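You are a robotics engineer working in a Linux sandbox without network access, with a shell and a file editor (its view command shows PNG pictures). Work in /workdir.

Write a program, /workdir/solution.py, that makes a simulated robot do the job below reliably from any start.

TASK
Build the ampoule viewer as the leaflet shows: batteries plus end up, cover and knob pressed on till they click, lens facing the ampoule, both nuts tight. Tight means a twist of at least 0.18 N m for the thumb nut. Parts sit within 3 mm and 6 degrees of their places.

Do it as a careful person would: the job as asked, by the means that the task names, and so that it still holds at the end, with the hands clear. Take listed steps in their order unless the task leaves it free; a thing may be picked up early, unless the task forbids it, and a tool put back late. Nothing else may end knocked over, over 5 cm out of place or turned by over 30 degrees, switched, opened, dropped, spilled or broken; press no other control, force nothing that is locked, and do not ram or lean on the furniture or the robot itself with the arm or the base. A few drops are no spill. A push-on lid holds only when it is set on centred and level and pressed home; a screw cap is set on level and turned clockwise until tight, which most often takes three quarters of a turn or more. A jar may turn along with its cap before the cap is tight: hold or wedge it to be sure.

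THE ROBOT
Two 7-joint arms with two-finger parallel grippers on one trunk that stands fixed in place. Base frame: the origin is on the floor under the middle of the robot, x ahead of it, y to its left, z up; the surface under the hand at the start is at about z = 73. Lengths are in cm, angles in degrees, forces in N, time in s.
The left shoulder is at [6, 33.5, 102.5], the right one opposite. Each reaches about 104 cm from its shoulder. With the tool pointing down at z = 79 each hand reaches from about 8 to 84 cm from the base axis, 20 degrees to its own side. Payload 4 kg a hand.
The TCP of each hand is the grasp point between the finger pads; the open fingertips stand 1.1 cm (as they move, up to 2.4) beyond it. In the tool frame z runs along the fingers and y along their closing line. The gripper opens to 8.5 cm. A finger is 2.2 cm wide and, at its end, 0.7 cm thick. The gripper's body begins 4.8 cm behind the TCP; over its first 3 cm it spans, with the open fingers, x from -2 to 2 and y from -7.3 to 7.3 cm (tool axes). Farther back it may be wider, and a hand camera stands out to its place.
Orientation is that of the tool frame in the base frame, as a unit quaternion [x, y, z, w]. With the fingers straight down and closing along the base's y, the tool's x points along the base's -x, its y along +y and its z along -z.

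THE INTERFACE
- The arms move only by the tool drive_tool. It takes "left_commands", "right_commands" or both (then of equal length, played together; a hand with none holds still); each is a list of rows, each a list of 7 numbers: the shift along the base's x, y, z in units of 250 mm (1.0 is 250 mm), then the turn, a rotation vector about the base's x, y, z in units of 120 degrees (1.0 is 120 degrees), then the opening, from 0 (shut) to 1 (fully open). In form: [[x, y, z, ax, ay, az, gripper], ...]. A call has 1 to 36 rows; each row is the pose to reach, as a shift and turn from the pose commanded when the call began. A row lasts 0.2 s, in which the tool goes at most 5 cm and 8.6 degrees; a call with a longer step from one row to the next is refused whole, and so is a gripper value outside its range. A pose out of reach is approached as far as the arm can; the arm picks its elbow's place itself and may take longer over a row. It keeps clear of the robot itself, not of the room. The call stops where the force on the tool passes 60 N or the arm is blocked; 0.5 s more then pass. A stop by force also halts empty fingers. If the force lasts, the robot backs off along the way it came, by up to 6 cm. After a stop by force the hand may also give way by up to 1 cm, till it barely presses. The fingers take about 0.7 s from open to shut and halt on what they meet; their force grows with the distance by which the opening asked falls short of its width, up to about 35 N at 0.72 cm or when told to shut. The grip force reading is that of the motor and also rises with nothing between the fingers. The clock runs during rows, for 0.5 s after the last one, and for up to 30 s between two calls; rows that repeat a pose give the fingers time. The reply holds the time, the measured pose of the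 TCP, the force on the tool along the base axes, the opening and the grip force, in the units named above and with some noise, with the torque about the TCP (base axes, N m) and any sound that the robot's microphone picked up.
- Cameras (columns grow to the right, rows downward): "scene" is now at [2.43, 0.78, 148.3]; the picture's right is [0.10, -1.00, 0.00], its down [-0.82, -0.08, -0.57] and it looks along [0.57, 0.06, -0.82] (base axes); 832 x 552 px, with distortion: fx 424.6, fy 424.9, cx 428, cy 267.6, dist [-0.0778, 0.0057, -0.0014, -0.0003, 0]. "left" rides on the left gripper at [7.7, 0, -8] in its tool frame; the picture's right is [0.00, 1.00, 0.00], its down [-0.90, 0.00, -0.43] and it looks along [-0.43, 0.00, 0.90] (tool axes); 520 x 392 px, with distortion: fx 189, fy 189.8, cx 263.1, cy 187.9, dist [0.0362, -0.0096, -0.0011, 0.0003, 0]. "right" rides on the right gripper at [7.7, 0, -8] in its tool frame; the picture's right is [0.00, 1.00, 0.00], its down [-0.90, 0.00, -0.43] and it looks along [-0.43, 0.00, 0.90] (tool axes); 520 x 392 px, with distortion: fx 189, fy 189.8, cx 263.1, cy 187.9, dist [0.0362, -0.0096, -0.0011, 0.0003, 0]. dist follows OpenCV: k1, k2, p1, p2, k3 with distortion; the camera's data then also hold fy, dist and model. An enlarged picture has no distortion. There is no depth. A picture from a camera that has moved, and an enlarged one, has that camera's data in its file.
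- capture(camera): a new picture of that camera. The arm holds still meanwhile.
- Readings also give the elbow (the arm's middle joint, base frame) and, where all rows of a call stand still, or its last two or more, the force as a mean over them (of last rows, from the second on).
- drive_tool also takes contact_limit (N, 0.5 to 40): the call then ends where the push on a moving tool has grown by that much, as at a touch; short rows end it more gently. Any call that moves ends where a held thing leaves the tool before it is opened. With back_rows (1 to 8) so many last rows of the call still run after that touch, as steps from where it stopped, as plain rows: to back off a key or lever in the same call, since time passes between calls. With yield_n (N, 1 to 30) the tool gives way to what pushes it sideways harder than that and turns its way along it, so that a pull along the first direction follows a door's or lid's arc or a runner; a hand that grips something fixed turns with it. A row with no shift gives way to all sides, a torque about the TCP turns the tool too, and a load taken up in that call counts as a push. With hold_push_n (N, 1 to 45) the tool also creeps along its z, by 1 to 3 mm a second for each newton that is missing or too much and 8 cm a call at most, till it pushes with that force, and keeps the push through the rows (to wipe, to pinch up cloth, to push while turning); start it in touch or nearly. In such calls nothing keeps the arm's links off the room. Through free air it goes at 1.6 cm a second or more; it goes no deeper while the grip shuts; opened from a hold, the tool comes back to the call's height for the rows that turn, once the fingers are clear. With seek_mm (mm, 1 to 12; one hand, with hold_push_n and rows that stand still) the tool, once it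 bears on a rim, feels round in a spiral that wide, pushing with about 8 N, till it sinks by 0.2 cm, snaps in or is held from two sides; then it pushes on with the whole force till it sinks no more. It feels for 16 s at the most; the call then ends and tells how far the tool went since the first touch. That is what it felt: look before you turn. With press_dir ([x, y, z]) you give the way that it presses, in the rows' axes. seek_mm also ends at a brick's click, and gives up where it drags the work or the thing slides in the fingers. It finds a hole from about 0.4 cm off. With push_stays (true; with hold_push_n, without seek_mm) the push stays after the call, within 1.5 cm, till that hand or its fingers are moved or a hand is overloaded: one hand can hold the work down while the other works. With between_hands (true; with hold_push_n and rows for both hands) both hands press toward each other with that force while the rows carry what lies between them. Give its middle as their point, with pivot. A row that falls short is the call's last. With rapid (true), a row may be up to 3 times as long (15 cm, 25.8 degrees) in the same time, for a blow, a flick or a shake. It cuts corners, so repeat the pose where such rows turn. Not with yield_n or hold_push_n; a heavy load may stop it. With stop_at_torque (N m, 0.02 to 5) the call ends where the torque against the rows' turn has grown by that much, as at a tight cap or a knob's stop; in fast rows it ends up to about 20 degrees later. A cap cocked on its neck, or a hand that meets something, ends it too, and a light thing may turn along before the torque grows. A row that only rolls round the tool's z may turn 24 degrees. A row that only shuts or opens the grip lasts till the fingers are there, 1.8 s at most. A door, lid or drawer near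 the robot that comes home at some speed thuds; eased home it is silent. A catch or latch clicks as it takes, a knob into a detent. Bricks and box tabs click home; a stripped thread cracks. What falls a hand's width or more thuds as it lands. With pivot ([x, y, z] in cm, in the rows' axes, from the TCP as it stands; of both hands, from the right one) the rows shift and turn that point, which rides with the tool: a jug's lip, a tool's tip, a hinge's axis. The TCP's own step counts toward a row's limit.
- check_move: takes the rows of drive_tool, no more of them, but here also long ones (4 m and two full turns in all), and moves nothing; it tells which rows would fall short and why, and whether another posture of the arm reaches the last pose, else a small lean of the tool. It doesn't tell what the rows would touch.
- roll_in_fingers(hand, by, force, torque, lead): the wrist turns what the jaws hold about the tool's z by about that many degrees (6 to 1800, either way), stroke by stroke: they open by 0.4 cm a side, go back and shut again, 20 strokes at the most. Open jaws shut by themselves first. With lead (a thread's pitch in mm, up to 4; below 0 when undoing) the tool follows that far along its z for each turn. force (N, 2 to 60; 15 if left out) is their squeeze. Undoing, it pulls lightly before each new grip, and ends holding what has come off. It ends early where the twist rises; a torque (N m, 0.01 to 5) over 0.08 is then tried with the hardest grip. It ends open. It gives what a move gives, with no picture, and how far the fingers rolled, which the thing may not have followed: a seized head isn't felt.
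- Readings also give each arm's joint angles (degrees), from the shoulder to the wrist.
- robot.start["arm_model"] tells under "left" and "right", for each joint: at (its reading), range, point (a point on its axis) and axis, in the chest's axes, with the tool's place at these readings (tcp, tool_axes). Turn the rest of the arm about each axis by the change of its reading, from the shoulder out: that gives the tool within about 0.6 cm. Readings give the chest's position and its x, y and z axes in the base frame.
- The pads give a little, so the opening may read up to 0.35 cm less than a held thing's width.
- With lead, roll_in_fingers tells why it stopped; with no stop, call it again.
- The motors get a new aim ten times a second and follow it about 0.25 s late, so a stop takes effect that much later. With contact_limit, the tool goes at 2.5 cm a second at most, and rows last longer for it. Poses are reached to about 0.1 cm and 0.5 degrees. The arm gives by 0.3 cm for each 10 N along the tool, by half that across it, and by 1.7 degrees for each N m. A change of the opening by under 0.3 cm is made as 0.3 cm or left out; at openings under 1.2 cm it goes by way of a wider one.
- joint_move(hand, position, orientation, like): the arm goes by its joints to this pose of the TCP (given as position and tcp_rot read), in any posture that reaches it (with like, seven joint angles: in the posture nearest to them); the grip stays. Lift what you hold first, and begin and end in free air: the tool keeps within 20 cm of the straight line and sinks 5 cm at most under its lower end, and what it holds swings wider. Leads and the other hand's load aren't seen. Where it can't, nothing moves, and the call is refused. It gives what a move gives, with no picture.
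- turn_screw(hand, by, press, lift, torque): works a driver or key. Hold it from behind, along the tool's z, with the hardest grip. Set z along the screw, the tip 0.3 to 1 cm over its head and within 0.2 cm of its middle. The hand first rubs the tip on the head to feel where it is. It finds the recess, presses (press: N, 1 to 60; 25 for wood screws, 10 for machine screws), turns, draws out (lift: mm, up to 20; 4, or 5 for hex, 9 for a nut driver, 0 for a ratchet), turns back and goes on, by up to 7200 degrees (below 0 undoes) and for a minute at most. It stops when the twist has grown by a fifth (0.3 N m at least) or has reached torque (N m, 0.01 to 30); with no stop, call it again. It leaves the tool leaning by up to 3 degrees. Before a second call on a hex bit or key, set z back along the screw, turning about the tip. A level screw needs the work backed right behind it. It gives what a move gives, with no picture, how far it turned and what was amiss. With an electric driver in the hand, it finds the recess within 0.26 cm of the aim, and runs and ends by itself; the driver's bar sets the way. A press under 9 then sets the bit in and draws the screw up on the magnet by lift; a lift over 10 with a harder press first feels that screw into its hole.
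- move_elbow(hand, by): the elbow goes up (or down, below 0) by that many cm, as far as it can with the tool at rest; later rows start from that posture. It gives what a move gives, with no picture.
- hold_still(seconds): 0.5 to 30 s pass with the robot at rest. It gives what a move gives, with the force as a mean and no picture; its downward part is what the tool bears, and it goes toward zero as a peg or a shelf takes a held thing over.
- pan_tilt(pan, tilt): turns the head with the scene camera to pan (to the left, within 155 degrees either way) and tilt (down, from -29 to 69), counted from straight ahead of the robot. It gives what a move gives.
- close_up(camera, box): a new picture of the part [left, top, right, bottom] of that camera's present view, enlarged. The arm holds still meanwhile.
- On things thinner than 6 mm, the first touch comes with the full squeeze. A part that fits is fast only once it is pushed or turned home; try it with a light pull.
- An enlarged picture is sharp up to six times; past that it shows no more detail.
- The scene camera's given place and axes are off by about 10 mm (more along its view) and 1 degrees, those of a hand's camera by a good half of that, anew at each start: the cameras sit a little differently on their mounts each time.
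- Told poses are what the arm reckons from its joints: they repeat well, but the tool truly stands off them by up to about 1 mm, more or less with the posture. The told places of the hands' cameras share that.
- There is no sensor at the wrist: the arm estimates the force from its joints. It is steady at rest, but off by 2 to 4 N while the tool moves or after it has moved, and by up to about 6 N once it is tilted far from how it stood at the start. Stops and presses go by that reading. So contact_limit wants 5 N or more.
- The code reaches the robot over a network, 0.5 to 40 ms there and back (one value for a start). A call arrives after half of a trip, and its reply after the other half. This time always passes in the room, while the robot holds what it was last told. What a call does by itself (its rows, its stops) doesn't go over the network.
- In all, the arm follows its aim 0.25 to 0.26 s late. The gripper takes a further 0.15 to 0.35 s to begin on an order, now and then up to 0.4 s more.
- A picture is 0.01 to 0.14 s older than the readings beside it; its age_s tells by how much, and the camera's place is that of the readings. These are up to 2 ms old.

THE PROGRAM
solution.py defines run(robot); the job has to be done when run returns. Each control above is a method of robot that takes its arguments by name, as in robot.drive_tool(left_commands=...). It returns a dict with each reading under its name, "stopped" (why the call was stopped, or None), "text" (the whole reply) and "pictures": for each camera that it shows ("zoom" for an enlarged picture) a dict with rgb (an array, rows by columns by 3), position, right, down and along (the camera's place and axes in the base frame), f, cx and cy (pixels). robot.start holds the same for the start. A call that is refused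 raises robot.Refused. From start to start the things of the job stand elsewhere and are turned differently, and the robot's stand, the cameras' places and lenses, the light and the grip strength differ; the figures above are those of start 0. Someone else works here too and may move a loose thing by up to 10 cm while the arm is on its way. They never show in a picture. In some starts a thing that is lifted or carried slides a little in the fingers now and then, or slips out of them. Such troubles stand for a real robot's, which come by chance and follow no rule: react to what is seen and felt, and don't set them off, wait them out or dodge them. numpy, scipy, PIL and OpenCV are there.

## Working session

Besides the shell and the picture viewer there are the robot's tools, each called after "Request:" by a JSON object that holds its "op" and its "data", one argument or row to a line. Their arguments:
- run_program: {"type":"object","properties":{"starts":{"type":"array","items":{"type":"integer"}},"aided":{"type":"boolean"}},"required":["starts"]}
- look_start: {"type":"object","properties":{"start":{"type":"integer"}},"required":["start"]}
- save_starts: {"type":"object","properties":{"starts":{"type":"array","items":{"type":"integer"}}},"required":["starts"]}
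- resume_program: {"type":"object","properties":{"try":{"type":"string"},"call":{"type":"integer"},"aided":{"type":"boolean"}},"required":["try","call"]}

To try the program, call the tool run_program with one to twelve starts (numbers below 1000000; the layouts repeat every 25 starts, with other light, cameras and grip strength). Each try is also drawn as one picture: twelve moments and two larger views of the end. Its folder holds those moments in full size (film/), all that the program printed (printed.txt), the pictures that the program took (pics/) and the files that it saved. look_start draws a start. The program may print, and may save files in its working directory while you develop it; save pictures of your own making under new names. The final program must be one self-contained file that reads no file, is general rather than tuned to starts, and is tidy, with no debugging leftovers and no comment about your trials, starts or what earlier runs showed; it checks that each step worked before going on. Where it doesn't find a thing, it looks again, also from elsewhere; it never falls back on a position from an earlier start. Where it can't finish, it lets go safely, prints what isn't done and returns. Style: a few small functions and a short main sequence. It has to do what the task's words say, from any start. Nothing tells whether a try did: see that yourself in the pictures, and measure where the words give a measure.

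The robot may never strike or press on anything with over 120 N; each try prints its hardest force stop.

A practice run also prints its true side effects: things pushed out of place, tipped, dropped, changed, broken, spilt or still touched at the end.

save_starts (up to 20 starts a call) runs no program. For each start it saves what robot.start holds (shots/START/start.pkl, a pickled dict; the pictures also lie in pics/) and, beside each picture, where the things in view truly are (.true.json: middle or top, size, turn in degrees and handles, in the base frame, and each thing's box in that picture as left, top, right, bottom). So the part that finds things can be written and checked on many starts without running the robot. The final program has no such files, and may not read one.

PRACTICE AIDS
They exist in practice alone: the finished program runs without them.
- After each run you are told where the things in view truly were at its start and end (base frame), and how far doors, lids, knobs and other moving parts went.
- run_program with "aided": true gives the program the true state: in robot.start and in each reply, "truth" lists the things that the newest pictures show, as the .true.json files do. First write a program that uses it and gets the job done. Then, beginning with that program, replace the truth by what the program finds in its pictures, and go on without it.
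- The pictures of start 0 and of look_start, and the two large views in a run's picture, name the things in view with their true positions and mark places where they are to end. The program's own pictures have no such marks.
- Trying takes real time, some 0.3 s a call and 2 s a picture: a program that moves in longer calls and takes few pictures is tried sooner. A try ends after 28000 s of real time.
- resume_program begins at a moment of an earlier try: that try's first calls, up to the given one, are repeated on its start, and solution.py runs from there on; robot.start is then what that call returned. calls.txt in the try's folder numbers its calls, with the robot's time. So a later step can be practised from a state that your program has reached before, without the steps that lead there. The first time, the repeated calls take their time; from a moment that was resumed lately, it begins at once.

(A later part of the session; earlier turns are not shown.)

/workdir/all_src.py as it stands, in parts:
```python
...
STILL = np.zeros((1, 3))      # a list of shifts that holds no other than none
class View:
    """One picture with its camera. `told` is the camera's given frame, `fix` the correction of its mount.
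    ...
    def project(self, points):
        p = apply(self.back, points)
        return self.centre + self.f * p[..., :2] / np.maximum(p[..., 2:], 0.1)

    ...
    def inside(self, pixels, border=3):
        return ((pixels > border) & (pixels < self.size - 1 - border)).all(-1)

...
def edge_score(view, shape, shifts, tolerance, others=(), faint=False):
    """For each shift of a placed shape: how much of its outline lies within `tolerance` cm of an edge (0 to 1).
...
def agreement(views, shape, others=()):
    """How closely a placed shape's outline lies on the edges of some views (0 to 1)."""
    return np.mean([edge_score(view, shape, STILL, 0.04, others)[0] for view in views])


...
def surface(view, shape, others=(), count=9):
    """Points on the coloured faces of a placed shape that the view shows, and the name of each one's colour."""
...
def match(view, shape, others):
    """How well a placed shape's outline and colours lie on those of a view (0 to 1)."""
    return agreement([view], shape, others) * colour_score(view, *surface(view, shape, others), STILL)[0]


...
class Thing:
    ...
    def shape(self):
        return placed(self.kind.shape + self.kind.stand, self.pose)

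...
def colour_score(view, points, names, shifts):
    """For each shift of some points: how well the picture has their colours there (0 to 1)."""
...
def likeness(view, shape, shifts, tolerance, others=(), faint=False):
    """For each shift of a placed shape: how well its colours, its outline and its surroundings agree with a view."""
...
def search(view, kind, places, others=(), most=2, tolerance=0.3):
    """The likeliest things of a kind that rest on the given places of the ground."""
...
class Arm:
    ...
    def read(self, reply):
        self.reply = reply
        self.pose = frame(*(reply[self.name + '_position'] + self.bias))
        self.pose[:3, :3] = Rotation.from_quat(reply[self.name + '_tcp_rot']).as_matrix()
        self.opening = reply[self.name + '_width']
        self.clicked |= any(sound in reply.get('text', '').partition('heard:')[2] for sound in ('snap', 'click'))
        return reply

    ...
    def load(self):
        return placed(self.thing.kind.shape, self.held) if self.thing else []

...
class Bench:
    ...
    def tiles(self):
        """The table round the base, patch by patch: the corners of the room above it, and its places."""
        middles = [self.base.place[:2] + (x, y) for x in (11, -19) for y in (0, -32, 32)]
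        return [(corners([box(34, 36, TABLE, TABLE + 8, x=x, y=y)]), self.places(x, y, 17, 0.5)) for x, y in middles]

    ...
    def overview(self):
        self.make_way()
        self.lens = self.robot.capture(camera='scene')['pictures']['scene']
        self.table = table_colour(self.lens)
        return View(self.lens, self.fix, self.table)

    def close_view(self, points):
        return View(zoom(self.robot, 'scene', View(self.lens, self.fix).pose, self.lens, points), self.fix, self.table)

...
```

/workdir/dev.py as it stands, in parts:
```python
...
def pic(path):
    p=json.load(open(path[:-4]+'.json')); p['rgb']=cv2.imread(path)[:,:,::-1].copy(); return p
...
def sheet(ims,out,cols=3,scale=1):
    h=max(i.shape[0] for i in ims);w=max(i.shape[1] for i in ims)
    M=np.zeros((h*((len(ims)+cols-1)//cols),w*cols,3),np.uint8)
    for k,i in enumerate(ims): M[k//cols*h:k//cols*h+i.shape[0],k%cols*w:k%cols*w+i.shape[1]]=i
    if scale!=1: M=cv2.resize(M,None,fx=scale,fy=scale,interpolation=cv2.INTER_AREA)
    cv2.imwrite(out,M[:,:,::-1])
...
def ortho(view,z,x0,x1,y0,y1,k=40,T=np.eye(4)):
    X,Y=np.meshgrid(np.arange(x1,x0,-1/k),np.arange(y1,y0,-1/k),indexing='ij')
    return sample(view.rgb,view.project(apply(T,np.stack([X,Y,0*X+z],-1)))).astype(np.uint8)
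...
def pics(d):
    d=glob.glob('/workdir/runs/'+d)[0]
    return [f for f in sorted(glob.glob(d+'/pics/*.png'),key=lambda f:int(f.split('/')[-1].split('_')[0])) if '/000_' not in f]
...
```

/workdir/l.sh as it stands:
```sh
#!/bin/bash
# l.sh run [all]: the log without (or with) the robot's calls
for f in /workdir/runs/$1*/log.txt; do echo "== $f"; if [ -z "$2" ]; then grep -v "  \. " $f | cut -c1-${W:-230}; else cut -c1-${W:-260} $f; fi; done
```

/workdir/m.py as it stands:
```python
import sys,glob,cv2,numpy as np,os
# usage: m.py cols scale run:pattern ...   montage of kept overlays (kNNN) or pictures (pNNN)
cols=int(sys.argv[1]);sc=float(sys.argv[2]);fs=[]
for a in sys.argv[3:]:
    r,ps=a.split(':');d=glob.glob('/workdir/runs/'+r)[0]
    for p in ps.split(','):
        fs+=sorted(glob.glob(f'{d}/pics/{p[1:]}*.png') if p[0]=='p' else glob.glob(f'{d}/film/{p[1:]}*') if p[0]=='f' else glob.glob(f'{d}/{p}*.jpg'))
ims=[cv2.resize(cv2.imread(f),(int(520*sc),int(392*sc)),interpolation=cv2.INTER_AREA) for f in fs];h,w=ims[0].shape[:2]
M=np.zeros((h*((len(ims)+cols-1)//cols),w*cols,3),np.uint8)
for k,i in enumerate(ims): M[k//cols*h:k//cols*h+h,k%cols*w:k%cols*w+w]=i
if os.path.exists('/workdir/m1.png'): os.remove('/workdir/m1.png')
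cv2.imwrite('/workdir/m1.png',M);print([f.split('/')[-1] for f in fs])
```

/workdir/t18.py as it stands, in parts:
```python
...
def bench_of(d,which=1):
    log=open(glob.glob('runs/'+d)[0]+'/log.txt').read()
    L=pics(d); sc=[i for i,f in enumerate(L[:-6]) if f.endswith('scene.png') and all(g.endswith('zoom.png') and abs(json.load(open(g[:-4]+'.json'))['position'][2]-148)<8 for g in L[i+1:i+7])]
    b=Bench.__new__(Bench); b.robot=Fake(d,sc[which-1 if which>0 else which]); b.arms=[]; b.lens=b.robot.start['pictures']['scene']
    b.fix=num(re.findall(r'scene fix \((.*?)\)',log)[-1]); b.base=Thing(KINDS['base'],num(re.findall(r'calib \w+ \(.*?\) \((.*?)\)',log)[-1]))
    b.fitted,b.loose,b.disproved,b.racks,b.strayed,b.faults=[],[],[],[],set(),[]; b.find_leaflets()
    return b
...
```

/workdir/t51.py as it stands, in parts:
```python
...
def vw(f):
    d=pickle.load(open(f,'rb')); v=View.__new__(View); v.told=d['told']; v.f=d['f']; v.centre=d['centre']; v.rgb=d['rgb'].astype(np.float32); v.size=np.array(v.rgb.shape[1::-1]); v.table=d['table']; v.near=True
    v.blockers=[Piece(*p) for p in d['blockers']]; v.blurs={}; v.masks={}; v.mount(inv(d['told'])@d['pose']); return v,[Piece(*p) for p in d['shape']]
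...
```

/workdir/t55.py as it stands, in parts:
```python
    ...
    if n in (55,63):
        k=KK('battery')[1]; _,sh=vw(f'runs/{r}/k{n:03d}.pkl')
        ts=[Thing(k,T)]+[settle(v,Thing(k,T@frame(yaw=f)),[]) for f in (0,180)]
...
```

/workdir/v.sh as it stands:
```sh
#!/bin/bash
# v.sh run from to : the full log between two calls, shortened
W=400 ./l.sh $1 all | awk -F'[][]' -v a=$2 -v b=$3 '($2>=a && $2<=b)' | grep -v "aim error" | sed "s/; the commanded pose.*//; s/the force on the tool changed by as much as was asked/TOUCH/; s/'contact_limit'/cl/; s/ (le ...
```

Request:
{"op": "run_program", "data": {
  "starts": [43,49,47,44]
}}

```text
start 43: the program ran to its end; ended at 1218 s after 393 calls; force stops 0; side effects: none; picture: runs/030_start43/film.png
truly, at the start (base frame, cm): grooved post middle [58.9, 33.0, 79.4], turned -90.0 degrees; grooved post middle [58.9, 27.4, 79.4], turned -90.0 degrees; grooved post middle [58.9, 21.8, 79.4], turned -90.0 degrees; black panel middle [78.9, 5.6, 79.1], turned -92.0 degrees; white panel middle [78.4, -7.6, 79.1], turned -92.0 degrees; lamp bar middle [68.6, 39.2, 73.8], turned 97.0 degrees; battery middle [40.3, 11.4, 75.5], turned 144.0 degrees; battery middle [84.3, 34.9, 75.5], turned -84.0 degrees; spinner cup middle [48.8, -19.8, 74.4], turned 15.0 degrees; lens stalk middle [74.0, -16.7, 75.0], turned 170.0 degrees; magnifying lens middle [53.0, 5.8, 76.3], turned 118.0 degrees; test ampoule middle [59.7, -28.8, 77.1], turned -82.0 degrees; thumb nut middle [45.5, -4.7, 73.7], turned -77.0 degrees; thumb nut middle [61.7, -35.7, 73.7], turned -103.0 degrees; battery cover middle [83.9, -28.3, 74.4], turned -109.0 degrees; dimmer knob middle [45.3, -31.4, 73.9], turned -52.0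 degrees
truly, at the end (base frame, cm): grooved post middle [68.8, 2.5, 79.8], turned 91.0 degrees; grooved post middle [68.8, 13.5, 79.8], turned -89.0 degrees; grooved post middle [68.8, -8.5, 79.8], turned -89.0 degrees; black panel middle [68.8, 8.0, 79.9], turned -90.0 degrees; white panel middle [68.8, -2.9, 80.0], turned -90.0 degrees; lamp bar middle [68.2, 2.4, 86.2], turned -90.0 degrees; spinner cup middle [63.6, 2.5, 76.0], turned 106.0 degrees; lens stalk middle [59.0, 2.5, 76.6], turned -160.0 degrees; magnifying lens middle [59.0, 2.5, 80.7], turned 91.0 degrees; test ampoule middle [63.6, 2.5, 79.4], turned -68.0 degrees; thumb nut middle [68.8, 13.5, 87.7], turned 148.0 degrees; thumb nut middle [68.8, -8.5, 87.7], turned -122.0 degrees; battery cover middle [59.8, 11.3, 78.8], turned -90.0 degrees; dimmer knob middle [59.8, -7.0, 75.7], turned -33.0 degrees; white order box inner wall middle [46.1, 73.0, 73.1], turned to 0.0 degrees (shut 90.0, open 0.0); white order box wall top middle [48.5, 73.0, 73.1], turned to -0.0 degrees (shut 90.0, open 0.0)
truly, parts that move: white order box inner wall turns from 90 (shut) to 0 (open) degrees: 0 at the start, 0 to 0 on the way, 0 at the end; white order box wall top turns from 90 (shut) to 0 (open) degrees: -0 at the start, -0 to -0 on the way, -0 at the end
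Trouble: the nut was dropped.
The viewer is built.

start 49: the program ran to its end; ended at 2029 s after 848 calls; force stops 0; side effects: none; picture: runs/030_start49/film.png
truly, at the start (base frame, cm): grooved post middle [48.0, 24.1, 79.4], turned -73.0 degrees; grooved post middle [49.7, 18.8, 79.4], turned -73.0 degrees; grooved post middle [51.3, 13.4, 79.4], turned -73.0 degrees; black panel middle [76.2, 5.5, 79.1], turned -78.0 degrees; white panel middle [78.9, -7.4, 79.1], turned -78.0 degrees; lamp bar middle [75.6, 32.8, 73.8], turned -96.0 degrees; battery middle [66.1, 15.1, 75.5], turned 123.0 degrees; battery middle [64.3, 32.3, 75.5], turned -72.0 degrees; spinner cup middle [63.8, -39.3, 74.4], turned 120.0 degrees; lens stalk middle [51.3, 6.0, 75.0], turned 178.0 degrees; magnifying lens middle [53.7, -9.2, 76.3], turned -154.0 degrees; test ampoule middle [72.1, -31.9, 77.1], turned -69.0 degrees; thumb nut middle [51.2, -18.7, 73.7], turned -85.0 degrees; thumb nut middle [53.8, -38.2, 73.7], turned -143.0 degrees; battery cover middle [41.6, -17.5, 74.4], turned 101.0 degrees; dimmer knob middle [51.4, -1.2, 73.9], turned -32.0 degrees
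truly, at the end (base frame, cm): grooved post middle [68.8, -13.5, 79.8], turned -90.0 degrees; grooved post middle [68.8, -2.5, 79.8], turned -90.0 degrees; grooved post middle [68.8, 8.5, 79.8], turned -90.0 degrees; black panel middle [68.8, 3.0, 80.0], turned -90.0 degrees; white panel middle [68.8, -8.1, 79.9], turned -90.0 degrees; lamp bar middle [68.2, -2.6, 86.2], turned -90.0 degrees; spinner cup middle [63.6, -2.5, 76.0], turned -167.0 degrees; lens stalk middle [59.0, -2.5, 76.6], turned 134.0 degrees; magnifying lens middle [59.0, -2.5, 80.7], turned -90.0 degrees; test ampoule middle [63.5, -2.5, 79.4], turned -53.0 degrees; thumb nut middle [67.3, -17.7, 74.3], turned -11.0 degrees; thumb nut middle [68.8, 8.5, 87.7], turned -118.0 degrees; battery cover middle [59.8, 6.3, 78.8], turned 90.0 degrees; dimmer knob middle [59.8, -12.0, 75.7], turned -34.0 degrees; white order box inner wall middle [46.2, 68.0, 73.1], turned to 0.0 degrees (shut 90.0, open 0.0); white order box wall top middle [48.5, 68.0, 73.1], turned to -0.0 degrees (shut 90.0, open 0.0)
truly, parts that move: white order box inner wall turns from 90 (shut) to 0 (open) degrees: 0 at the start, 0 to 0 on the way, 0 at the end; white order box wall top turns from 90 (shut) to 0 (open) degrees: -0 at the start, -0 to -0 on the way, -0 at the end; white order box front wall turns from 90 (shut) to 0 (open) degrees: -0 at the start, -0 to -0 on the way, -0 at the end; white order box right lid wing turns from 90 (shut) to 0 (open) degrees: 0 at the start, 0 to 0 on the way, 0 at the end; white order box right back ear turns from 90 (shut) to 0 (open) degrees: 0 at the start, 0 to 0 on the way, 0 at the end; white order box right front ear turns from 90 (shut) to 0 (open) degrees: -0 at the start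, -0 to -0 on the way, -0 at the end; white order box right side turns from 90 (shut) to 0 (open) degrees: 0 at the start, 0 to 0 on the way, 0 at the end
Trouble: the fingers did not get round the cup.
Trouble: the nut was dropped.
Trouble: no hand can take the nut.
Trouble: no hand can take the nut.
Trouble: no hand can take the nut.
Trouble: no hand can take the nut.
Trouble: no nut is to be seen.
Trouble: no hand can take the nut.
Trouble: no hand can take the nut.
Trouble: no hand can take the nut.
Trouble: no hand can take the nut.
Trouble: no hand can take the nut.
Trouble: no hand can take the nut.
Trouble: no nut is to be seen.
Not done: the nut is not fitted.

start 47: the program ran to its end; ended at 1230 s after 398 calls; force stops 0; side effects: none; picture: runs/030_start47/film.png
truly, at the start (base frame, cm): grooved post middle [61.7, 29.0, 79.4], turned -125.0 degrees; grooved post middle [58.5, 24.4, 79.4], turned -125.0 degrees; grooved post middle [55.3, 19.8, 79.4], turned -125.0 degrees; black panel middle [66.6, 7.1, 79.1], turned -95.0 degrees; white panel middle [65.4, -6.0, 79.1], turned -95.0 degrees; lamp bar middle [74.7, 39.8, 73.8], turned 168.0 degrees; battery middle [40.2, -1.5, 75.5], turned 122.0 degrees; battery middle [73.7, 13.0, 75.5], turned -15.0 degrees; spinner cup middle [63.2, -35.0, 74.4], turned 17.0 degrees; lens stalk middle [71.6, -19.2, 75.0], turned 165.0 degrees; magnifying lens middle [45.6, 8.1, 76.3], turned -123.0 degrees; test ampoule middle [52.8, -28.3, 77.1], turned -103.0 degrees; thumb nut middle [39.3, -16.5, 73.7], turned -119.0 degrees; thumb nut middle [74.9, -2.7, 73.7], turned -100.0 degrees; battery cover middle [63.6, -16.8, 74.4], turned 4.0 degrees; dimmer knob middle [34.0, 3.3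, 73.9], turned 61.0 degrees
truly, at the end (base frame, cm): grooved post middle [58.8, 2.5, 79.8], turned -90.0 degrees; grooved post middle [58.8, 13.5, 79.8], turned -89.0 degrees; grooved post middle [58.8, -8.5, 79.8], turned -90.0 degrees; black panel middle [58.8, 8.0, 80.0], turned -90.0 degrees; white panel middle [58.8, -2.9, 79.9], turned -90.0 degrees; lamp bar middle [58.1, 2.5, 86.2], turned -90.0 degrees; spinner cup middle [53.6, 2.5, 76.0], turned 78.0 degrees; lens stalk middle [49.0, 2.5, 76.6], turned -167.0 degrees; magnifying lens middle [49.0, 2.5, 80.7], turned -90.0 degrees; test ampoule middle [53.5, 2.5, 79.4], turned -87.0 degrees; thumb nut middle [58.8, 13.5, 87.7], turned -123.0 degrees; thumb nut middle [58.8, -8.5, 87.7], turned -167.0 degrees; battery cover middle [49.8, 11.3, 78.8], turned 90.0 degrees; dimmer knob middle [49.8, -7.0, 75.7], turned 61.0 degrees; white order box inner wall middle [36.2, 73.0, 73.1], turned to 0.0 degrees (shut 90.0, open 0.0); white order box wall top middle [38.5, 73.0, 73.1], turned to -0.0 degrees (shut 90.0, open 0.0)
truly, parts that move: white order box inner wall turns from 90 (shut) to 0 (open) degrees: 0 at the start, 0 to 0 on the way, 0 at the end; white order box wall top turns from 90 (shut) to 0 (open) degrees: -0 at the start, -0 to -0 on the way, -0 at the end
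Trouble: the fingers did not get round the battery.
The viewer is built.

start 44: the program ran to its end; ended at 1132 s after 360 calls; force stops 0; side effects: none; picture: runs/030_start44/film.png
truly, at the start (base frame, cm): grooved post middle [55.6, 45.8, 79.4], turned -90.0 degrees; grooved post middle [55.5, 40.2, 79.4], turned -90.0 degrees; grooved post middle [55.5, 34.6, 79.4], turned -90.0 degrees; black panel middle [66.2, 19.5, 79.1], turned -88.0 degrees; white panel middle [66.7, 6.3, 79.1], turned -88.0 degrees; lamp bar middle [72.7, 43.9, 73.8], turned -62.0 degrees; battery middle [46.7, 32.6, 75.5], turned 160.0 degrees; battery middle [32.5, 16.2, 75.5], turned -86.0 degrees; spinner cup middle [72.9, -6.3, 74.4], turned -105.0 degrees; lens stalk middle [30.8, -9.4, 75.0], turned -97.0 degrees; magnifying lens middle [68.2, -13.4, 76.3], turned -35.0 degrees; test ampoule middle [50.2, -23.5, 77.1], turned -81.0 degrees; thumb nut middle [39.6, 6.5, 73.7], turned -7.0 degrees; thumb nut middle [73.2, 17.6, 73.7], turned 133.0 degrees; battery cover middle [59.4, -18.9, 74.4], turned -71.0 degrees; dimmer knob middle [73.5, 1.0, 73.9], turned 164.0 degrees
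truly, at the end (base frame, cm): grooved post middle [58.8, 1.5, 79.8], turned -89.0 degrees; grooved post middle [58.8, 23.5, 79.8], turned -90.0 degrees; grooved post middle [58.8, 12.5, 79.8], turned -90.0 degrees; black panel middle [58.7, 18.0, 79.9], turned -90.0 degrees; white panel middle [58.7, 7.0, 80.0], turned -90.0 degrees; lamp bar middle [58.1, 12.5, 86.2], turned -90.0 degrees; spinner cup middle [53.6, 12.5, 76.0], turned 144.0 degrees; lens stalk middle [49.0, 12.5, 76.6], turned -67.0 degrees; magnifying lens middle [49.0, 12.5, 80.7], turned 90.0 degrees; test ampoule middle [53.5, 12.5, 79.4], turned 9.0 degrees; thumb nut middle [58.8, 23.5, 87.7], turned -12.0 degrees; thumb nut middle [58.8, 1.5, 87.7], turned 123.0 degrees; battery cover middle [49.8, 21.3, 78.8], turned -90.0 degrees; dimmer knob middle [49.8, 3.0, 75.7], turned -145.0 degrees; white order box right front ear middle [40.7, 72.3, 73.1], turned to -0.0 degrees (shut 90.0, open 0.0); white order box inner wall middle [36.2, 83.0, 73.1], turned to 0.0 degrees (shut 90.0, open 0.0)
truly, parts that move: white order box right front ear turns from 90 (shut) to 0 (open) degrees: -0 at the start, -0 to -0 on the way, -0 at the end; white order box inner wall turns from 90 (shut) to 0 (open) degrees: 0 at the start, 0 to 0 on the way, 0 at the end
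The viewer is built.
```

```bash
cd /workdir; grep -h "real time" runs/030*/log.txt; W=200 ./l.sh 030_start49 | awk '/SEATED stalk/{f=1} f' | grep -v "aim error\|hold \|seat \|stopped" | sed 's/vial[^;]*; //g; s/ -\?0\.[0-9] -\?0\.[0-9])/)/g' | cut -c1-170 | grep -v "sweep.*\[\]" | head -60; W=200 ./l.sh 030_start47 | grep -B5 -A6 TROUBLE | cut -c1-170
```

```text
[393] real time 1669.017 cpu 176.129
[360] real time 1566.012 cpu 148.482
[398] real time 1678.432 cpu 194.537
[848] real time 3217.347 cpu 976.195
[233] SEATED stalk (-0.00 0.02 -0.00 | -0.0) rate 0.8
[233] plan cup right cost 3.528 w 3.18 (63.85 -38.86 76.51 | 75.0 10.0 -180.0) (63.38 -2.22 78.15 | 150.1 10.0 180.0)
[235] inspect cup (63.78 -39.13 73.00 | -0.0) -> (63.78 -39.19 72.99 | -0.0) 0.769 [0:0.77 0:0.77 0:0.16]
[238] gripped cup -0.89 0.0 (0.05 0.07 -0.00 | 0.2)
[238] TROUBLE the fingers did not get round the cup 
[247] survey nut 51.2,-18.6,73.0 0 r91; cup 69.2,-38.8,73.0 0 r87; vial 79.8,-52.7,73.0 
[247] plan cup right cost 3.529 w 3.18 (69.24 -38.50 76.51 | 75.0 10.0 -180.0) (63.38 -2.22 78.15 | 150.1 10.0 180.0)
[249] inspect cup (69.17 -38.77 73.00 | -0.0) -> (69.20 -38.81 72.98 | 0.0) 0.776 [0:0.78 0:0.78]
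[252] gripped cup -0.06 22.2 (0.02 -0.07 0.05 | -0.1)
[265] SEATED cup (-0.06 0.04 -0.05 | -0.0) rate 0.834
[265] plan ampoule right cost 4.732 w 1.6 (72.29 -31.83 78.14 | 150.0 0.0 180.0) (63.62 -2.36 80.44 | 165.1 0.0 180.0)
[267] inspect ampoule (72.29 -31.83 73.40 | -0.0) -> (72.19 -31.83 73.40 | 0.0) 0.636 [0:0.64 0:0.64 0:0.08]
[270] gripped ampoule 0.01 18.7 (0.02 -0.02 -0.05 | -0.0)
[284] SEATED ampoule (-0.04 0.03 -0.04 | 0.0) rate 0.914
[284] plan lens left cost 0.188 w 1.0 (53.76 -9.08 80.05 | -153.8 0.0 -180.0) (59.02 -2.37 84.45 | -89.9 0.0 -180.0)
[287] inspect lens (53.76 -9.08 73.00 | 26.2) -> (53.64 -9.17 73.00 | 26.4) 0.826 [0:0.83 0:0.83 0:0.36 0:0.24]
[290] gripped lens -0.01 22.3 (0.03 0.02 0.03 | -0.1)
[303] SEATED lens (0.03 -0.00 0.04 | 0.2) rate 0.877
[303] plan bar left cost 3.933 w 5.0 (75.76 33.36 75.56 | -96.4 -10.0 180.0) (68.12 -2.08 87.96 | -89.9 -10.0 -180.0)
[305] inspect bar (75.72 33.08 73.00 | -96.4) -> (75.61 32.78 73.01 | -96.5) 0.801 [0:0.80 0:0.80]
[308] gripped bar -0.01 19.2 (0.05 0.06 -0.01 | 0.3)
[323] SEATED bar (0.02 0.08 -0.00 | -0.0) rate 0.766
[323] plan nut left cost 2.443 w 2.52 (51.19 -18.62 75.75 | -135.0 -0.0 180.0) (68.80 8.64 90.36 | -104.9 0.0 -180.0)
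[325] inspect nut (51.19 -18.62 73.00 | 0.0) -> (51.06 -18.71 73.00 | 0.0) 0.853 [0:0.85 0:0.85]
[328] gripped nut 0.03 18.7 (0.06 -0.03 0.07 | 0.0)
[334] SEATED nut (0.00 -0.01 0.01 | -0.0) rate 0.0
[336] SEATED nut (0.01 0.02 0.01 | -0.0) rate 0.0
[337] TROUBLE the nut was dropped 
[346] survey vial 73.5,-46.6,73.
[347] plan nut right cost 4.238 w 2.52 (53.80 -38.09 75.75 | 75.0 -0.0 -180.0) (48.83 -2.36 75.75 | 120.0 0.0 180.0)
[349] inspect nut (53.80 -38.09 73.00 | 0.0) -> (53.81 -38.12 73.01 | -0.0) 0.807 [0:0.81 0:0.81 1:0.51 2:0.63]
[352] gripped nut 0.03 20.3 (-0.01 0.07 -0.10 | 0.0)
[364] plan nut left cost 2.411 w 2.52 (48.83 -2.36 75.75 | -120.0 0.0 -180.0) (68.80 8.64 90.36 | -104.9 0.0 -180.0)
[367] inspect nut (48.83 -2.36 73.00 | -60.0) -> (48.68 -2.41 73.01 | -60.0) 0.848 [0:0.85 0:0.85 1:0.51 1:0.29 2:0.66]
[370] gripped nut 0.03 19.3 (-0.04 -0.01 -0.01 | 0.1)
[387] SEATED nut (-0.03 0.02 -0.04 | -0.0) rate 0.916
[421] TROUBLE no hand can take the nut 
[428] survey vial 66.9,-46.4,73.
[461] TROUBLE no hand can take the nut 
[468] survey vial 73.5,-46.6,73.
[469] TROUBLE no hand can take the nut 
[476] survey vial 73.5,-46.6,73.
[509] TROUBLE no hand can take the nut 
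[516] survey vial 73.5,-46.6,73.
[523] survey vial 73.5,-46.6,73.
[535] sweep nut 79.826 -34.355 [('(67.92 -18.81 75.00 | -36.8)', 0.41)]
[537] sweep nut 49.826 -34.355 [('(65.79 -18.61 75.00 | 106.4)', 0.38)]
[539] sweep nut 49.826 -34.355 [('(66.96 -18.76 75.00 | -0.0)', 0.35)]
[548] TROUBLE no nut is to be seen 
[557] survey vial 73.5,-46.6,73.
[590] TROUBLE no hand can take the nut 
[597] survey vial 79.8,-52.7,73.
[630] TROUBLE no hand can take the nut 
[637] survey vial 73.5,-46.6,73.
[638] TROUBLE no hand can take the nut 
[645] survey vial 60.5,-46.6,73.
[678] TROUBLE no hand can take the nut 
[685] survey vial 73.5,-46.6,73.
[692] survey vial 73.5,-46.6,73.
[704] sweep nut 79.826 -34.355 [('(68.06 -18.91 75.00 | -29.8)', 0.56)]
[155] stopped battery (0.00 -0.00 -0.03 | -0.4 -0.1 -0.1)
[158] SEATED battery (0.01 -0.01 0.04 | 0.0 -0.6 -0.6) rate 0.79
[158] plan battery left cost 12.718 w 2.58 (73.71 13.91 79.26 | -90.0 -20.0 -180.0) (49.73 10.64 81.06 | -89.9 -20.0 180.0)
[160] inspect battery (73.71 13.15 73.00 | -0.0 -0.0 -0.0) -> (73.73 13.18 73.00 | 0.0 -0.0 -0.0) 0.403 [0:0.40 0:0.37]
[163] gripped battery -0.95 0.1 (-0.05 -0.01 -0.04 | 0.1 -0.0 -0.0)
[163] TROUBLE the fingers did not get round the battery 
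[172] survey bar 74.7,40.0,73.0 167 r99; nut 39.2,-16.4,73.0 0 r93; knob 33.9,3.4,73.0 0 r91; vial 63.2,-47.8,73.0 0 r91; cup 63.1,-34.9,73.0 0 r89; cover 63.6,-16.7,73.0
[172] plan battery left cost 12.709 w 2.58 (72.97 6.84 79.26 | -90.0 -20.0 -180.0) (49.73 10.64 81.06 | -89.9 -20.0 180.0)
[174] inspect battery (72.97 6.09 73.00 | -0.0 -0.0 0.0) -> (72.92 6.07 73.01 | 0.0 -0.0 0.0) 0.354 [0:0.35 0:0.36]
[177] gripped battery -0.02 26.5 (-0.08 0.06 0.06 | 0.1 0.3 -0.2)
[178] hold battery S (-0.03 0.03 0.03 | -0.1 -0.1 0.2) 0.55 0.55 
[181] hold battery  (-0.03 0.00 0.11 | -0.0 -0.1 0.1) 0.68 0.66 
```

```bash
cd /workdir; ./v.sh 030_start49 328 337; grep survey runs/030_start49/log.txt | grep -o "^\[[0-9]*\]\|nut[^;]*" | paste -sd' ' | cut -c1-700; python3 - <<'E'
import glob,json,cv2,numpy as np
from dev import *
L=pics('030_start49')
print([ (i,f.split('/')[-1]) for i,f in enumerate(L)][-4:])
ims=[cv2.imread(glob.glob('runs/030_start47/k%d*.jpg'%k)[0]) for k in (160,174)]+[cv2.imread(L[-1])]
z=[f for f in L[-60:] if 'zoom' in f and json.load(open(f[:-4]+'.json'))['position'][2]<130]
for f in z:
    v=View(pic(f)); u=v.project(np.array([67.3,-17.7,74.3]))
    if v.inside(u,20): u=u.astype(int); ims.append(cv2.imread(f)[max(u[1]-45,0):u[1]+45,max(u[0]-60,0):u[0]+60])
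sheet([cv2.resize(i,(440,330),interpolation=cv2.INTER_CUBIC) for i in ims[:6]],'m1.png',3)
E
```

```text
[328]  l  4r t 708.9 [51.1, -18.76, 75.74] F [1.0, -0.4, -0.7] w 2.55 18.7 j7 78.7 
[328] gripped nut 0.03 18.7 (0.06 -0.03 0.07 | 0.0 -0.2 -0.2)
[329] hold nut S (0.02 -0.01 -0.01 | 0.0 0.1 0.2) 0.89 0.85 
[330]  l  5r t 710.6 [51.08, -18.82, 78.75] F [0.9, 0.7, -2.0] w 2.55 18.5 j7 79.0 
[331]  l  28r t 712.9 [51.12, -18.84, 93.71] F [0.3, 0.1, -0.2] w 1.64 0.0 j7 81.0 heard: thud / stopped in row 9: the held thing left the tool
[332]  l  4r t 714.6 [51.11, -18.84, 93.71] F [0.3, 0.1, -0.4] w 3.56 0.1 j7 81.0 
[333]  l  5r t 716.1 [51.14, -18.81, 98.18] F [-0.7, -0.7, -0.5] w 3.56 0.1 j7 82.9 
[334] SEATED nut (0.00 -0.01 0.01 | -0.0 -0.0 0.0) rate 0.0
[335]  l  2r t 717.1 [51.15, -18.81, 101.22] F [0.0, 0.7, -0.1] w 3.56 0.2 j7 81.2 
[336] SEATED nut (0.01 0.02 0.01 | -0.0 0.0 -0.0) rate 0.0
[337]  l  2r t 718.3 [51.14, -18.83, 104.21] F [1.0, -0.1, 1.3] w 3.56 0.0 j7 80.9 
[337] TROUBLE the nut was dropped 
[29] nut 51.2,-18.6,73.0 0 r91 nut 53.8,-38.1,73.0 0 r80 [135] nut 51.2,-18.6,73.0 0 r91 nut 53.8,-38.1,73.0 0 r80 [247] nut 51.2,-18.6,73.0 0 r91 nut 53.8,-38.1,73.0 0 r80 [346] nut 53.8,-38.1,73.0 0 r80 nut_ 67.4,-17.5,73.0 74 r78 [428] nut_ 67.8,-17.3,73.0 0 r38 [468] nut 66.9,-17.1,73.0 0 r47 [476] nut_ 65.8,-17.0,73.0 -109 r36 [516] [523] [557] nut_ 67.4,-17.5,73.0 75 r79 [597] nut_ 67.8,-17.3,73.0 0 r34 [637] nut 66.9,-17.1,73.0 0 r48 [645] nut_ 65.8,-17.0,73.0 -108 r36 [685] [692] [751] [758] [812] [819]
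[(280, '890_zoom.png'), (281, '891_left.png'), (282, '893_scene.png'), (283, '894_zoom.png')]
```

View /workdir/m1.png

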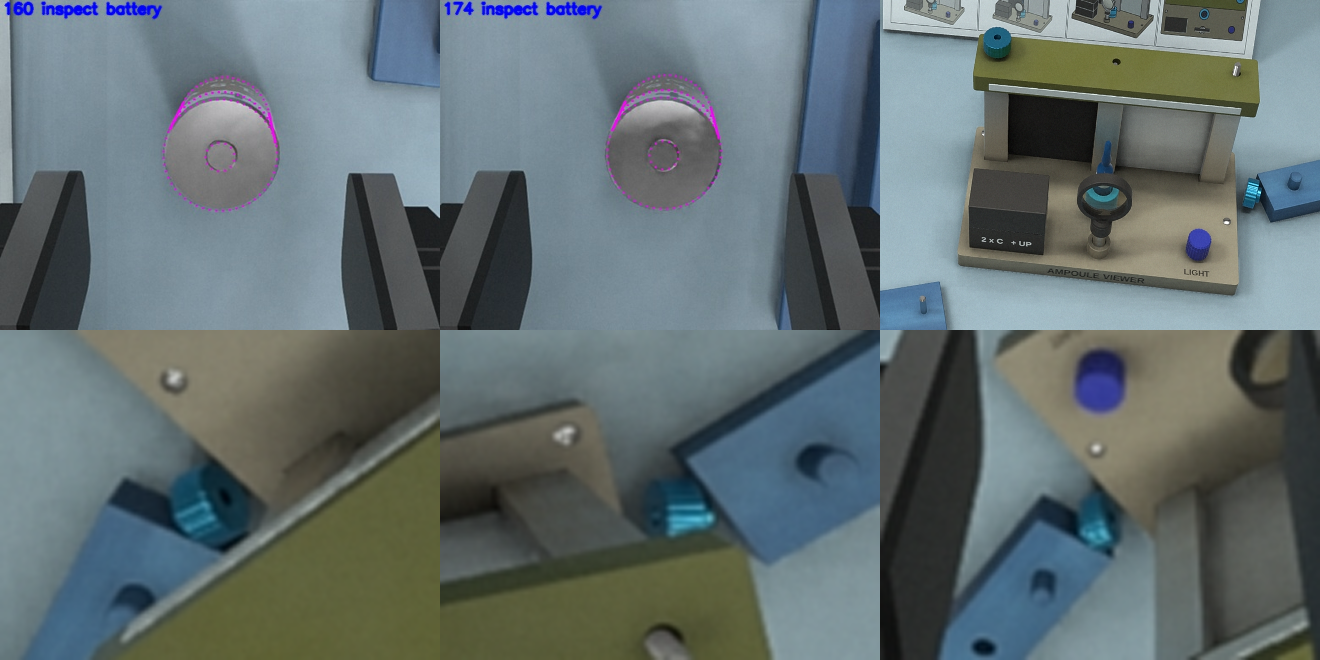

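```bash
cd /workdir; export OMP_NUM_THREADS=1; cat > t56.py <<'E'
from t51 import *
for r,n in (('030_start47',160),('030_start47',174)):
    v,sh=vw(f'runs/{r}/k{n:03d}.pkl'); P,N=surface(v,sh,(),6)
    print(n,{str(c):((N==c).sum(),round(float(colour_score(v,P[N==c],N[N==c],STILL)[0]),2)) for c in set(N)},edge_score(v,sh,STILL,.06,(),True),agreement([v],sh),likeness(v,sh,STILL,.06,(),True))
E
python3 t56.py; python3 - <<'E'
import glob,re,collections
D=collections.defaultdict(list)
for f in sorted(glob.glob('/workdir/runs/0[123]*/log.txt')):
    if int(f.split('/')[3][:3])<19: continue
    L=open(f).read().split('\n')
    for i,l in enumerate(L):
        m=re.match(r'\[(\d+)\] inspect (.*?) \(.*-> \((.*?)\) ([\d.]+) \[',l)
        if m:
            nxt=next((x for x in L[i+1:] if 'gripped' in x or 'TROUBLE' in x or 'plan ' in x),'')
            pl=next((x for x in L[i::-1] if 'plan ' in x),'')
            if 'gripped' in nxt and '_ ' not in pl and abs(float(re.search(r' (-?[\d.]+) ',nxt.split('gripped')[1])[1]))<.2: D[m[2]].append((float(m[4]),f.split('/')[3][1:].replace('_start',':')+'/'+m[1]))
for k,v in D.items(): print(k,len(v),sorted(v)[:4])
E
W=190 ./l.sh 030_start43 | grep -A8 "plan .*panel" | grep -v "aim"
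```

```text
160 {'blue': (np.int64(2), 0.71), 'steel': (np.int64(32), 1.0)} [0.57] 0.5084941158332105 [0.403]
174 {'blue': (np.int64(2), 0.77), 'steel': (np.int64(32), 1.0)} [0.458] 0.5700828305136004 [0.354]
lens 39 [(0.375, '22:102/652'), (0.57, '21:78/32'), (0.611, '20:79/283'), (0.671, '30:44/275')]
post 104 [(0.51, '23:104/141'), (0.561, '23:101/70'), (0.561, '25:38/227'), (0.581, '24:16/68')]
black panel 31 [(0.519, '19:61/88'), (0.549, '24:15/89'), (0.551, '20:86/91'), (0.551, '25:41/88')]
white panel 32 [(0.407, '30:43/115'), (0.506, '25:38/289'), (0.544, '21:80/109'), (0.548, '20:82/110')]
battery 72 [(0.354, '30:47/174'), (0.586, '24:16/163'), (0.603, '21:76/163'), (0.629, '23:104/209')]
knob 42 [(0.77, '21:75/283'), (0.815, '24:13/190'), (0.815, '25:37/196'), (0.835, '20:86/178')]
cover 39 [(0.463, '21:78/290'), (0.869, '24:12/200'), (0.875, '22:100/269'), (0.876, '21:75/304')]
stalk 35 [(0.517, '19:61/245'), (0.522, '25:38/399'), (0.562, '20:86/219'), (0.593, '20:84/231')]
cup 37 [(0.715, '20:86/237'), (0.734, '19:58/235'), (0.75, '30:47/253'), (0.753, '20:79/246')]
ampoule 38 [(0.458, '21:80/861'), (0.47, '23:103/1677'), (0.483, '22:102/561'), (0.496, '22:102/625')]
bar 32 [(0.595, '23:101/561'), (0.612, '21:80/899'), (0.624, '19:59/345'), (0.627, '23:105/793')]
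nut 91 [(0.725, '19:53/339'), (0.759, '21:78/484'), (0.775, '21:78/517'), (0.775, '23:103/1759')]
[88] plan black panel left cost 12.884 w 0.3 (78.68 6.47 84.69 | -92.1 -30.0 -180.0) (68.60 8.89 85.53 | -89.9 -30.0 179.9)
[90] inspect black panel (78.65 5.58 73.75 | 87.9 0.0 -0.0) -> (78.72 5.81 73.75 | 88.0 -0.0 -0.1) 0.735 [0:0.69 0:0.73]
[93] gripped black panel -0.03 25.6 (0.02 0.05 -0.00 | -2.0 -1.1 -3.3)
[94] hold black panel S (-0.00 0.00 0.00 | -0.1 -0.0 0.2) 0.65 0.61 
[97] hold black panel  (0.00 0.02 0.32 | 0.2 -0.0 -0.1) 0.85 0.87 SLID
[99] seat black panel (-0.01 0.05 -0.02 | 0.1 0.0 0.0) [0.66, 0.0]
[106] stopped black panel (-0.03 -0.11 0.31 | -0.2 0.2 -0.1)
[110] SEATED black panel (-0.00 -0.00 -0.02 | -0.4 0.0 0.0) rate 0.838
[110] plan white panel right cost 8.961 w 0.3 (78.09 -8.49 84.69 | 88.0 -30.0 180.0) (68.62 -3.89 85.53 | 90.0 -30.0 -179.9)
[113] inspect white panel (78.12 -7.60 73.75 | 88.0 -0.0 -0.0) -> (79.42 -7.59 73.75 | 87.9 0.0 0.4) 0.383 [0:0.18 0:0.38]
[113] plan white panel right cost 11.917 w 0.3 (79.46 -8.48 84.68 | 87.7 -30.0 -179.6) (68.62 -3.89 85.53 | 90.0 -30.0 -179.9)
[115] inspect white panel (79.42 -7.59 73.75 | 87.9 0.0 0.4) -> (79.38 -7.63 73.75 | 88.0 -0.0 0.5) 0.407 [0:0.41 0:0.40]
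[118] gripped white panel -0.03 26.1 (-0.07 -0.03 0.05 | 1.4 -0.8 2.5)
[119] hold white panel S (0.08 0.03 -0.00 | -0.1 -0.0 0.0) 0.83 0.97 
[122] hold white panel  (-0.00 0.00 -0.04 | 0.1 -0.0 0.0) 0.96 0.84 
[124] seat white panel (0.03 -0.01 -0.01 | -0.5 -0.0 0.0) [0.0, 0.77]
[130] stopped white panel (-0.00 0.11 -0.00 | -0.0 -0.1 0.4)
[133] SEATED white panel (-0.00 0.01 -0.01 | -0.4 -0.0 -0.1) rate 0.997
```

```bash
cd /workdir; ./v.sh 030_start43 90 119 | grep -v "hold\|seat\|plan" | cut -c1-130 | sed -n '1,9p;24,40p'; python3 m.py 4 0.62 030_start43:k090,k094,k113,k115,k119 030_start49:k0[89]*inspect_black,k1*inspect_white
```

```text
[90] inspect black panel (78.65 5.58 73.75 | 87.9 0.0 -0.0) -> (78.72 5.81 73.75 | 88.0 -0.0 -0.1) 0.735 [0:0.69 0:0.73]
[91]  l  5r t 240.7 [78.79, 6.78, 88.08] F [-2.6, 0.5, -2.7] w 1.84 0.1 j7 84.1 
[92]  l {cl: 8} 7r t 242.8 [78.9, 6.72, 84.63] F [-1.7, 2.0, -3.9] w 1.84 0.0 j7 87.3 
[93]  l  4r t 244.7 [78.87, 6.71, 84.62] F [-2.2, 1.9, -3.2] w 0.27 25.6 j7 87.3 
[93] gripped black panel -0.03 25.6 (0.02 0.05 -0.00 | -2.0 -1.1 -3.3)
[95]  l  5r t 246.5 [78.86, 6.71, 87.6] F [-3.4, 1.3, -4.3] w 0.27 25.0 j7 84.9 
[96]  l  23r t 251.6 [64.37, 8.91, 99.27] F [-0.3, 1.7, -3.7] w 0.27 25.9 j7 87.8 
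[100]  l  8r t 255.0 [68.73, 8.99, 98.1] F [-2.6, 0.7, -5.7] w 0.27 25.7 j7 86.1 
[101]  l {cl: 8} 5r t 256.5 [68.79, 8.99, 96.91] F [-1.8, 0.6, -3.6] w 0.27 25.6 j7 86.4 
[115] inspect white panel (79.42 -7.59 73.75 | 87.9 0.0 0.4) -> (79.38 -7.63 73.75 | 88.0 -0.0 0.5) 0.407 [0:0.41 0:0.40]
[116]  r  5r t 292.3 [79.5, -8.53, 88.24] F [-0.7, 0.1, 1.6] w 1.84 0.1 j7 79.3 
[117]  r {cl: 8} 7r t 294.2 [79.6, -8.51, 84.74] F [-0.3, -0.5, 1.5] w 1.84 0.0 j7 80.8 
[118]  r  4r t 296.1 [79.62, -8.48, 84.83] F [0.1, -0.1, 2.2] w 0.27 26.1 j7 80.7 
[118] gripped white panel -0.03 26.1 (-0.07 -0.03 0.05 | 1.4 -0.8 2.5)
['k090_inspect_black_panel.jpg', 'k094_hold_black_panel.jpg', 'k113_inspect_white_panel.jpg', 'k115_inspect_white_panel.jpg', 'k119_hold_white_panel.jpg', 'k089_inspect_black_panel.jpg', 'k109_inspect_white_panel.jpg']
```

View /workdir/m1.png

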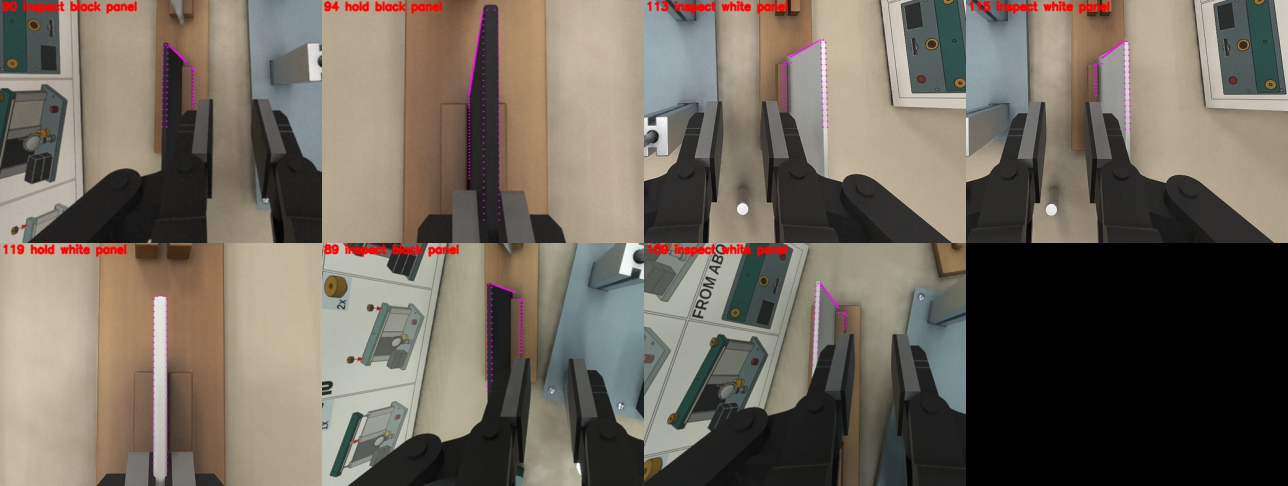

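```bash
cd /workdir; export OMP_NUM_THREADS=1; python3 - <<'E'
from dev import *
ims=[]
for w in (1,2):
    from t18 import bench_of
    import dev; dev.LOG=lambda *a:None
    b=bench_of('030_start43',w); b.overview(); v=b.close_view(b.tiles()[0][0])
    im=ortho(v,73.8,70,86,-18,16,22)
    im=np.ascontiguousarray(im.astype(np.uint8))
    for x in (76,78,80,82): cv2.line(im,(0,int((86-x)*22)),(im.shape[1],int((86-x)*22)),(255,0,255),1); cv2.putText(im,str(x),(2,int((86-x)*22)),0,.5,(255,0,0),1)
    ims.append(im)
sheet(ims,'m1.png',1)
E
```

```text
(no output)
```

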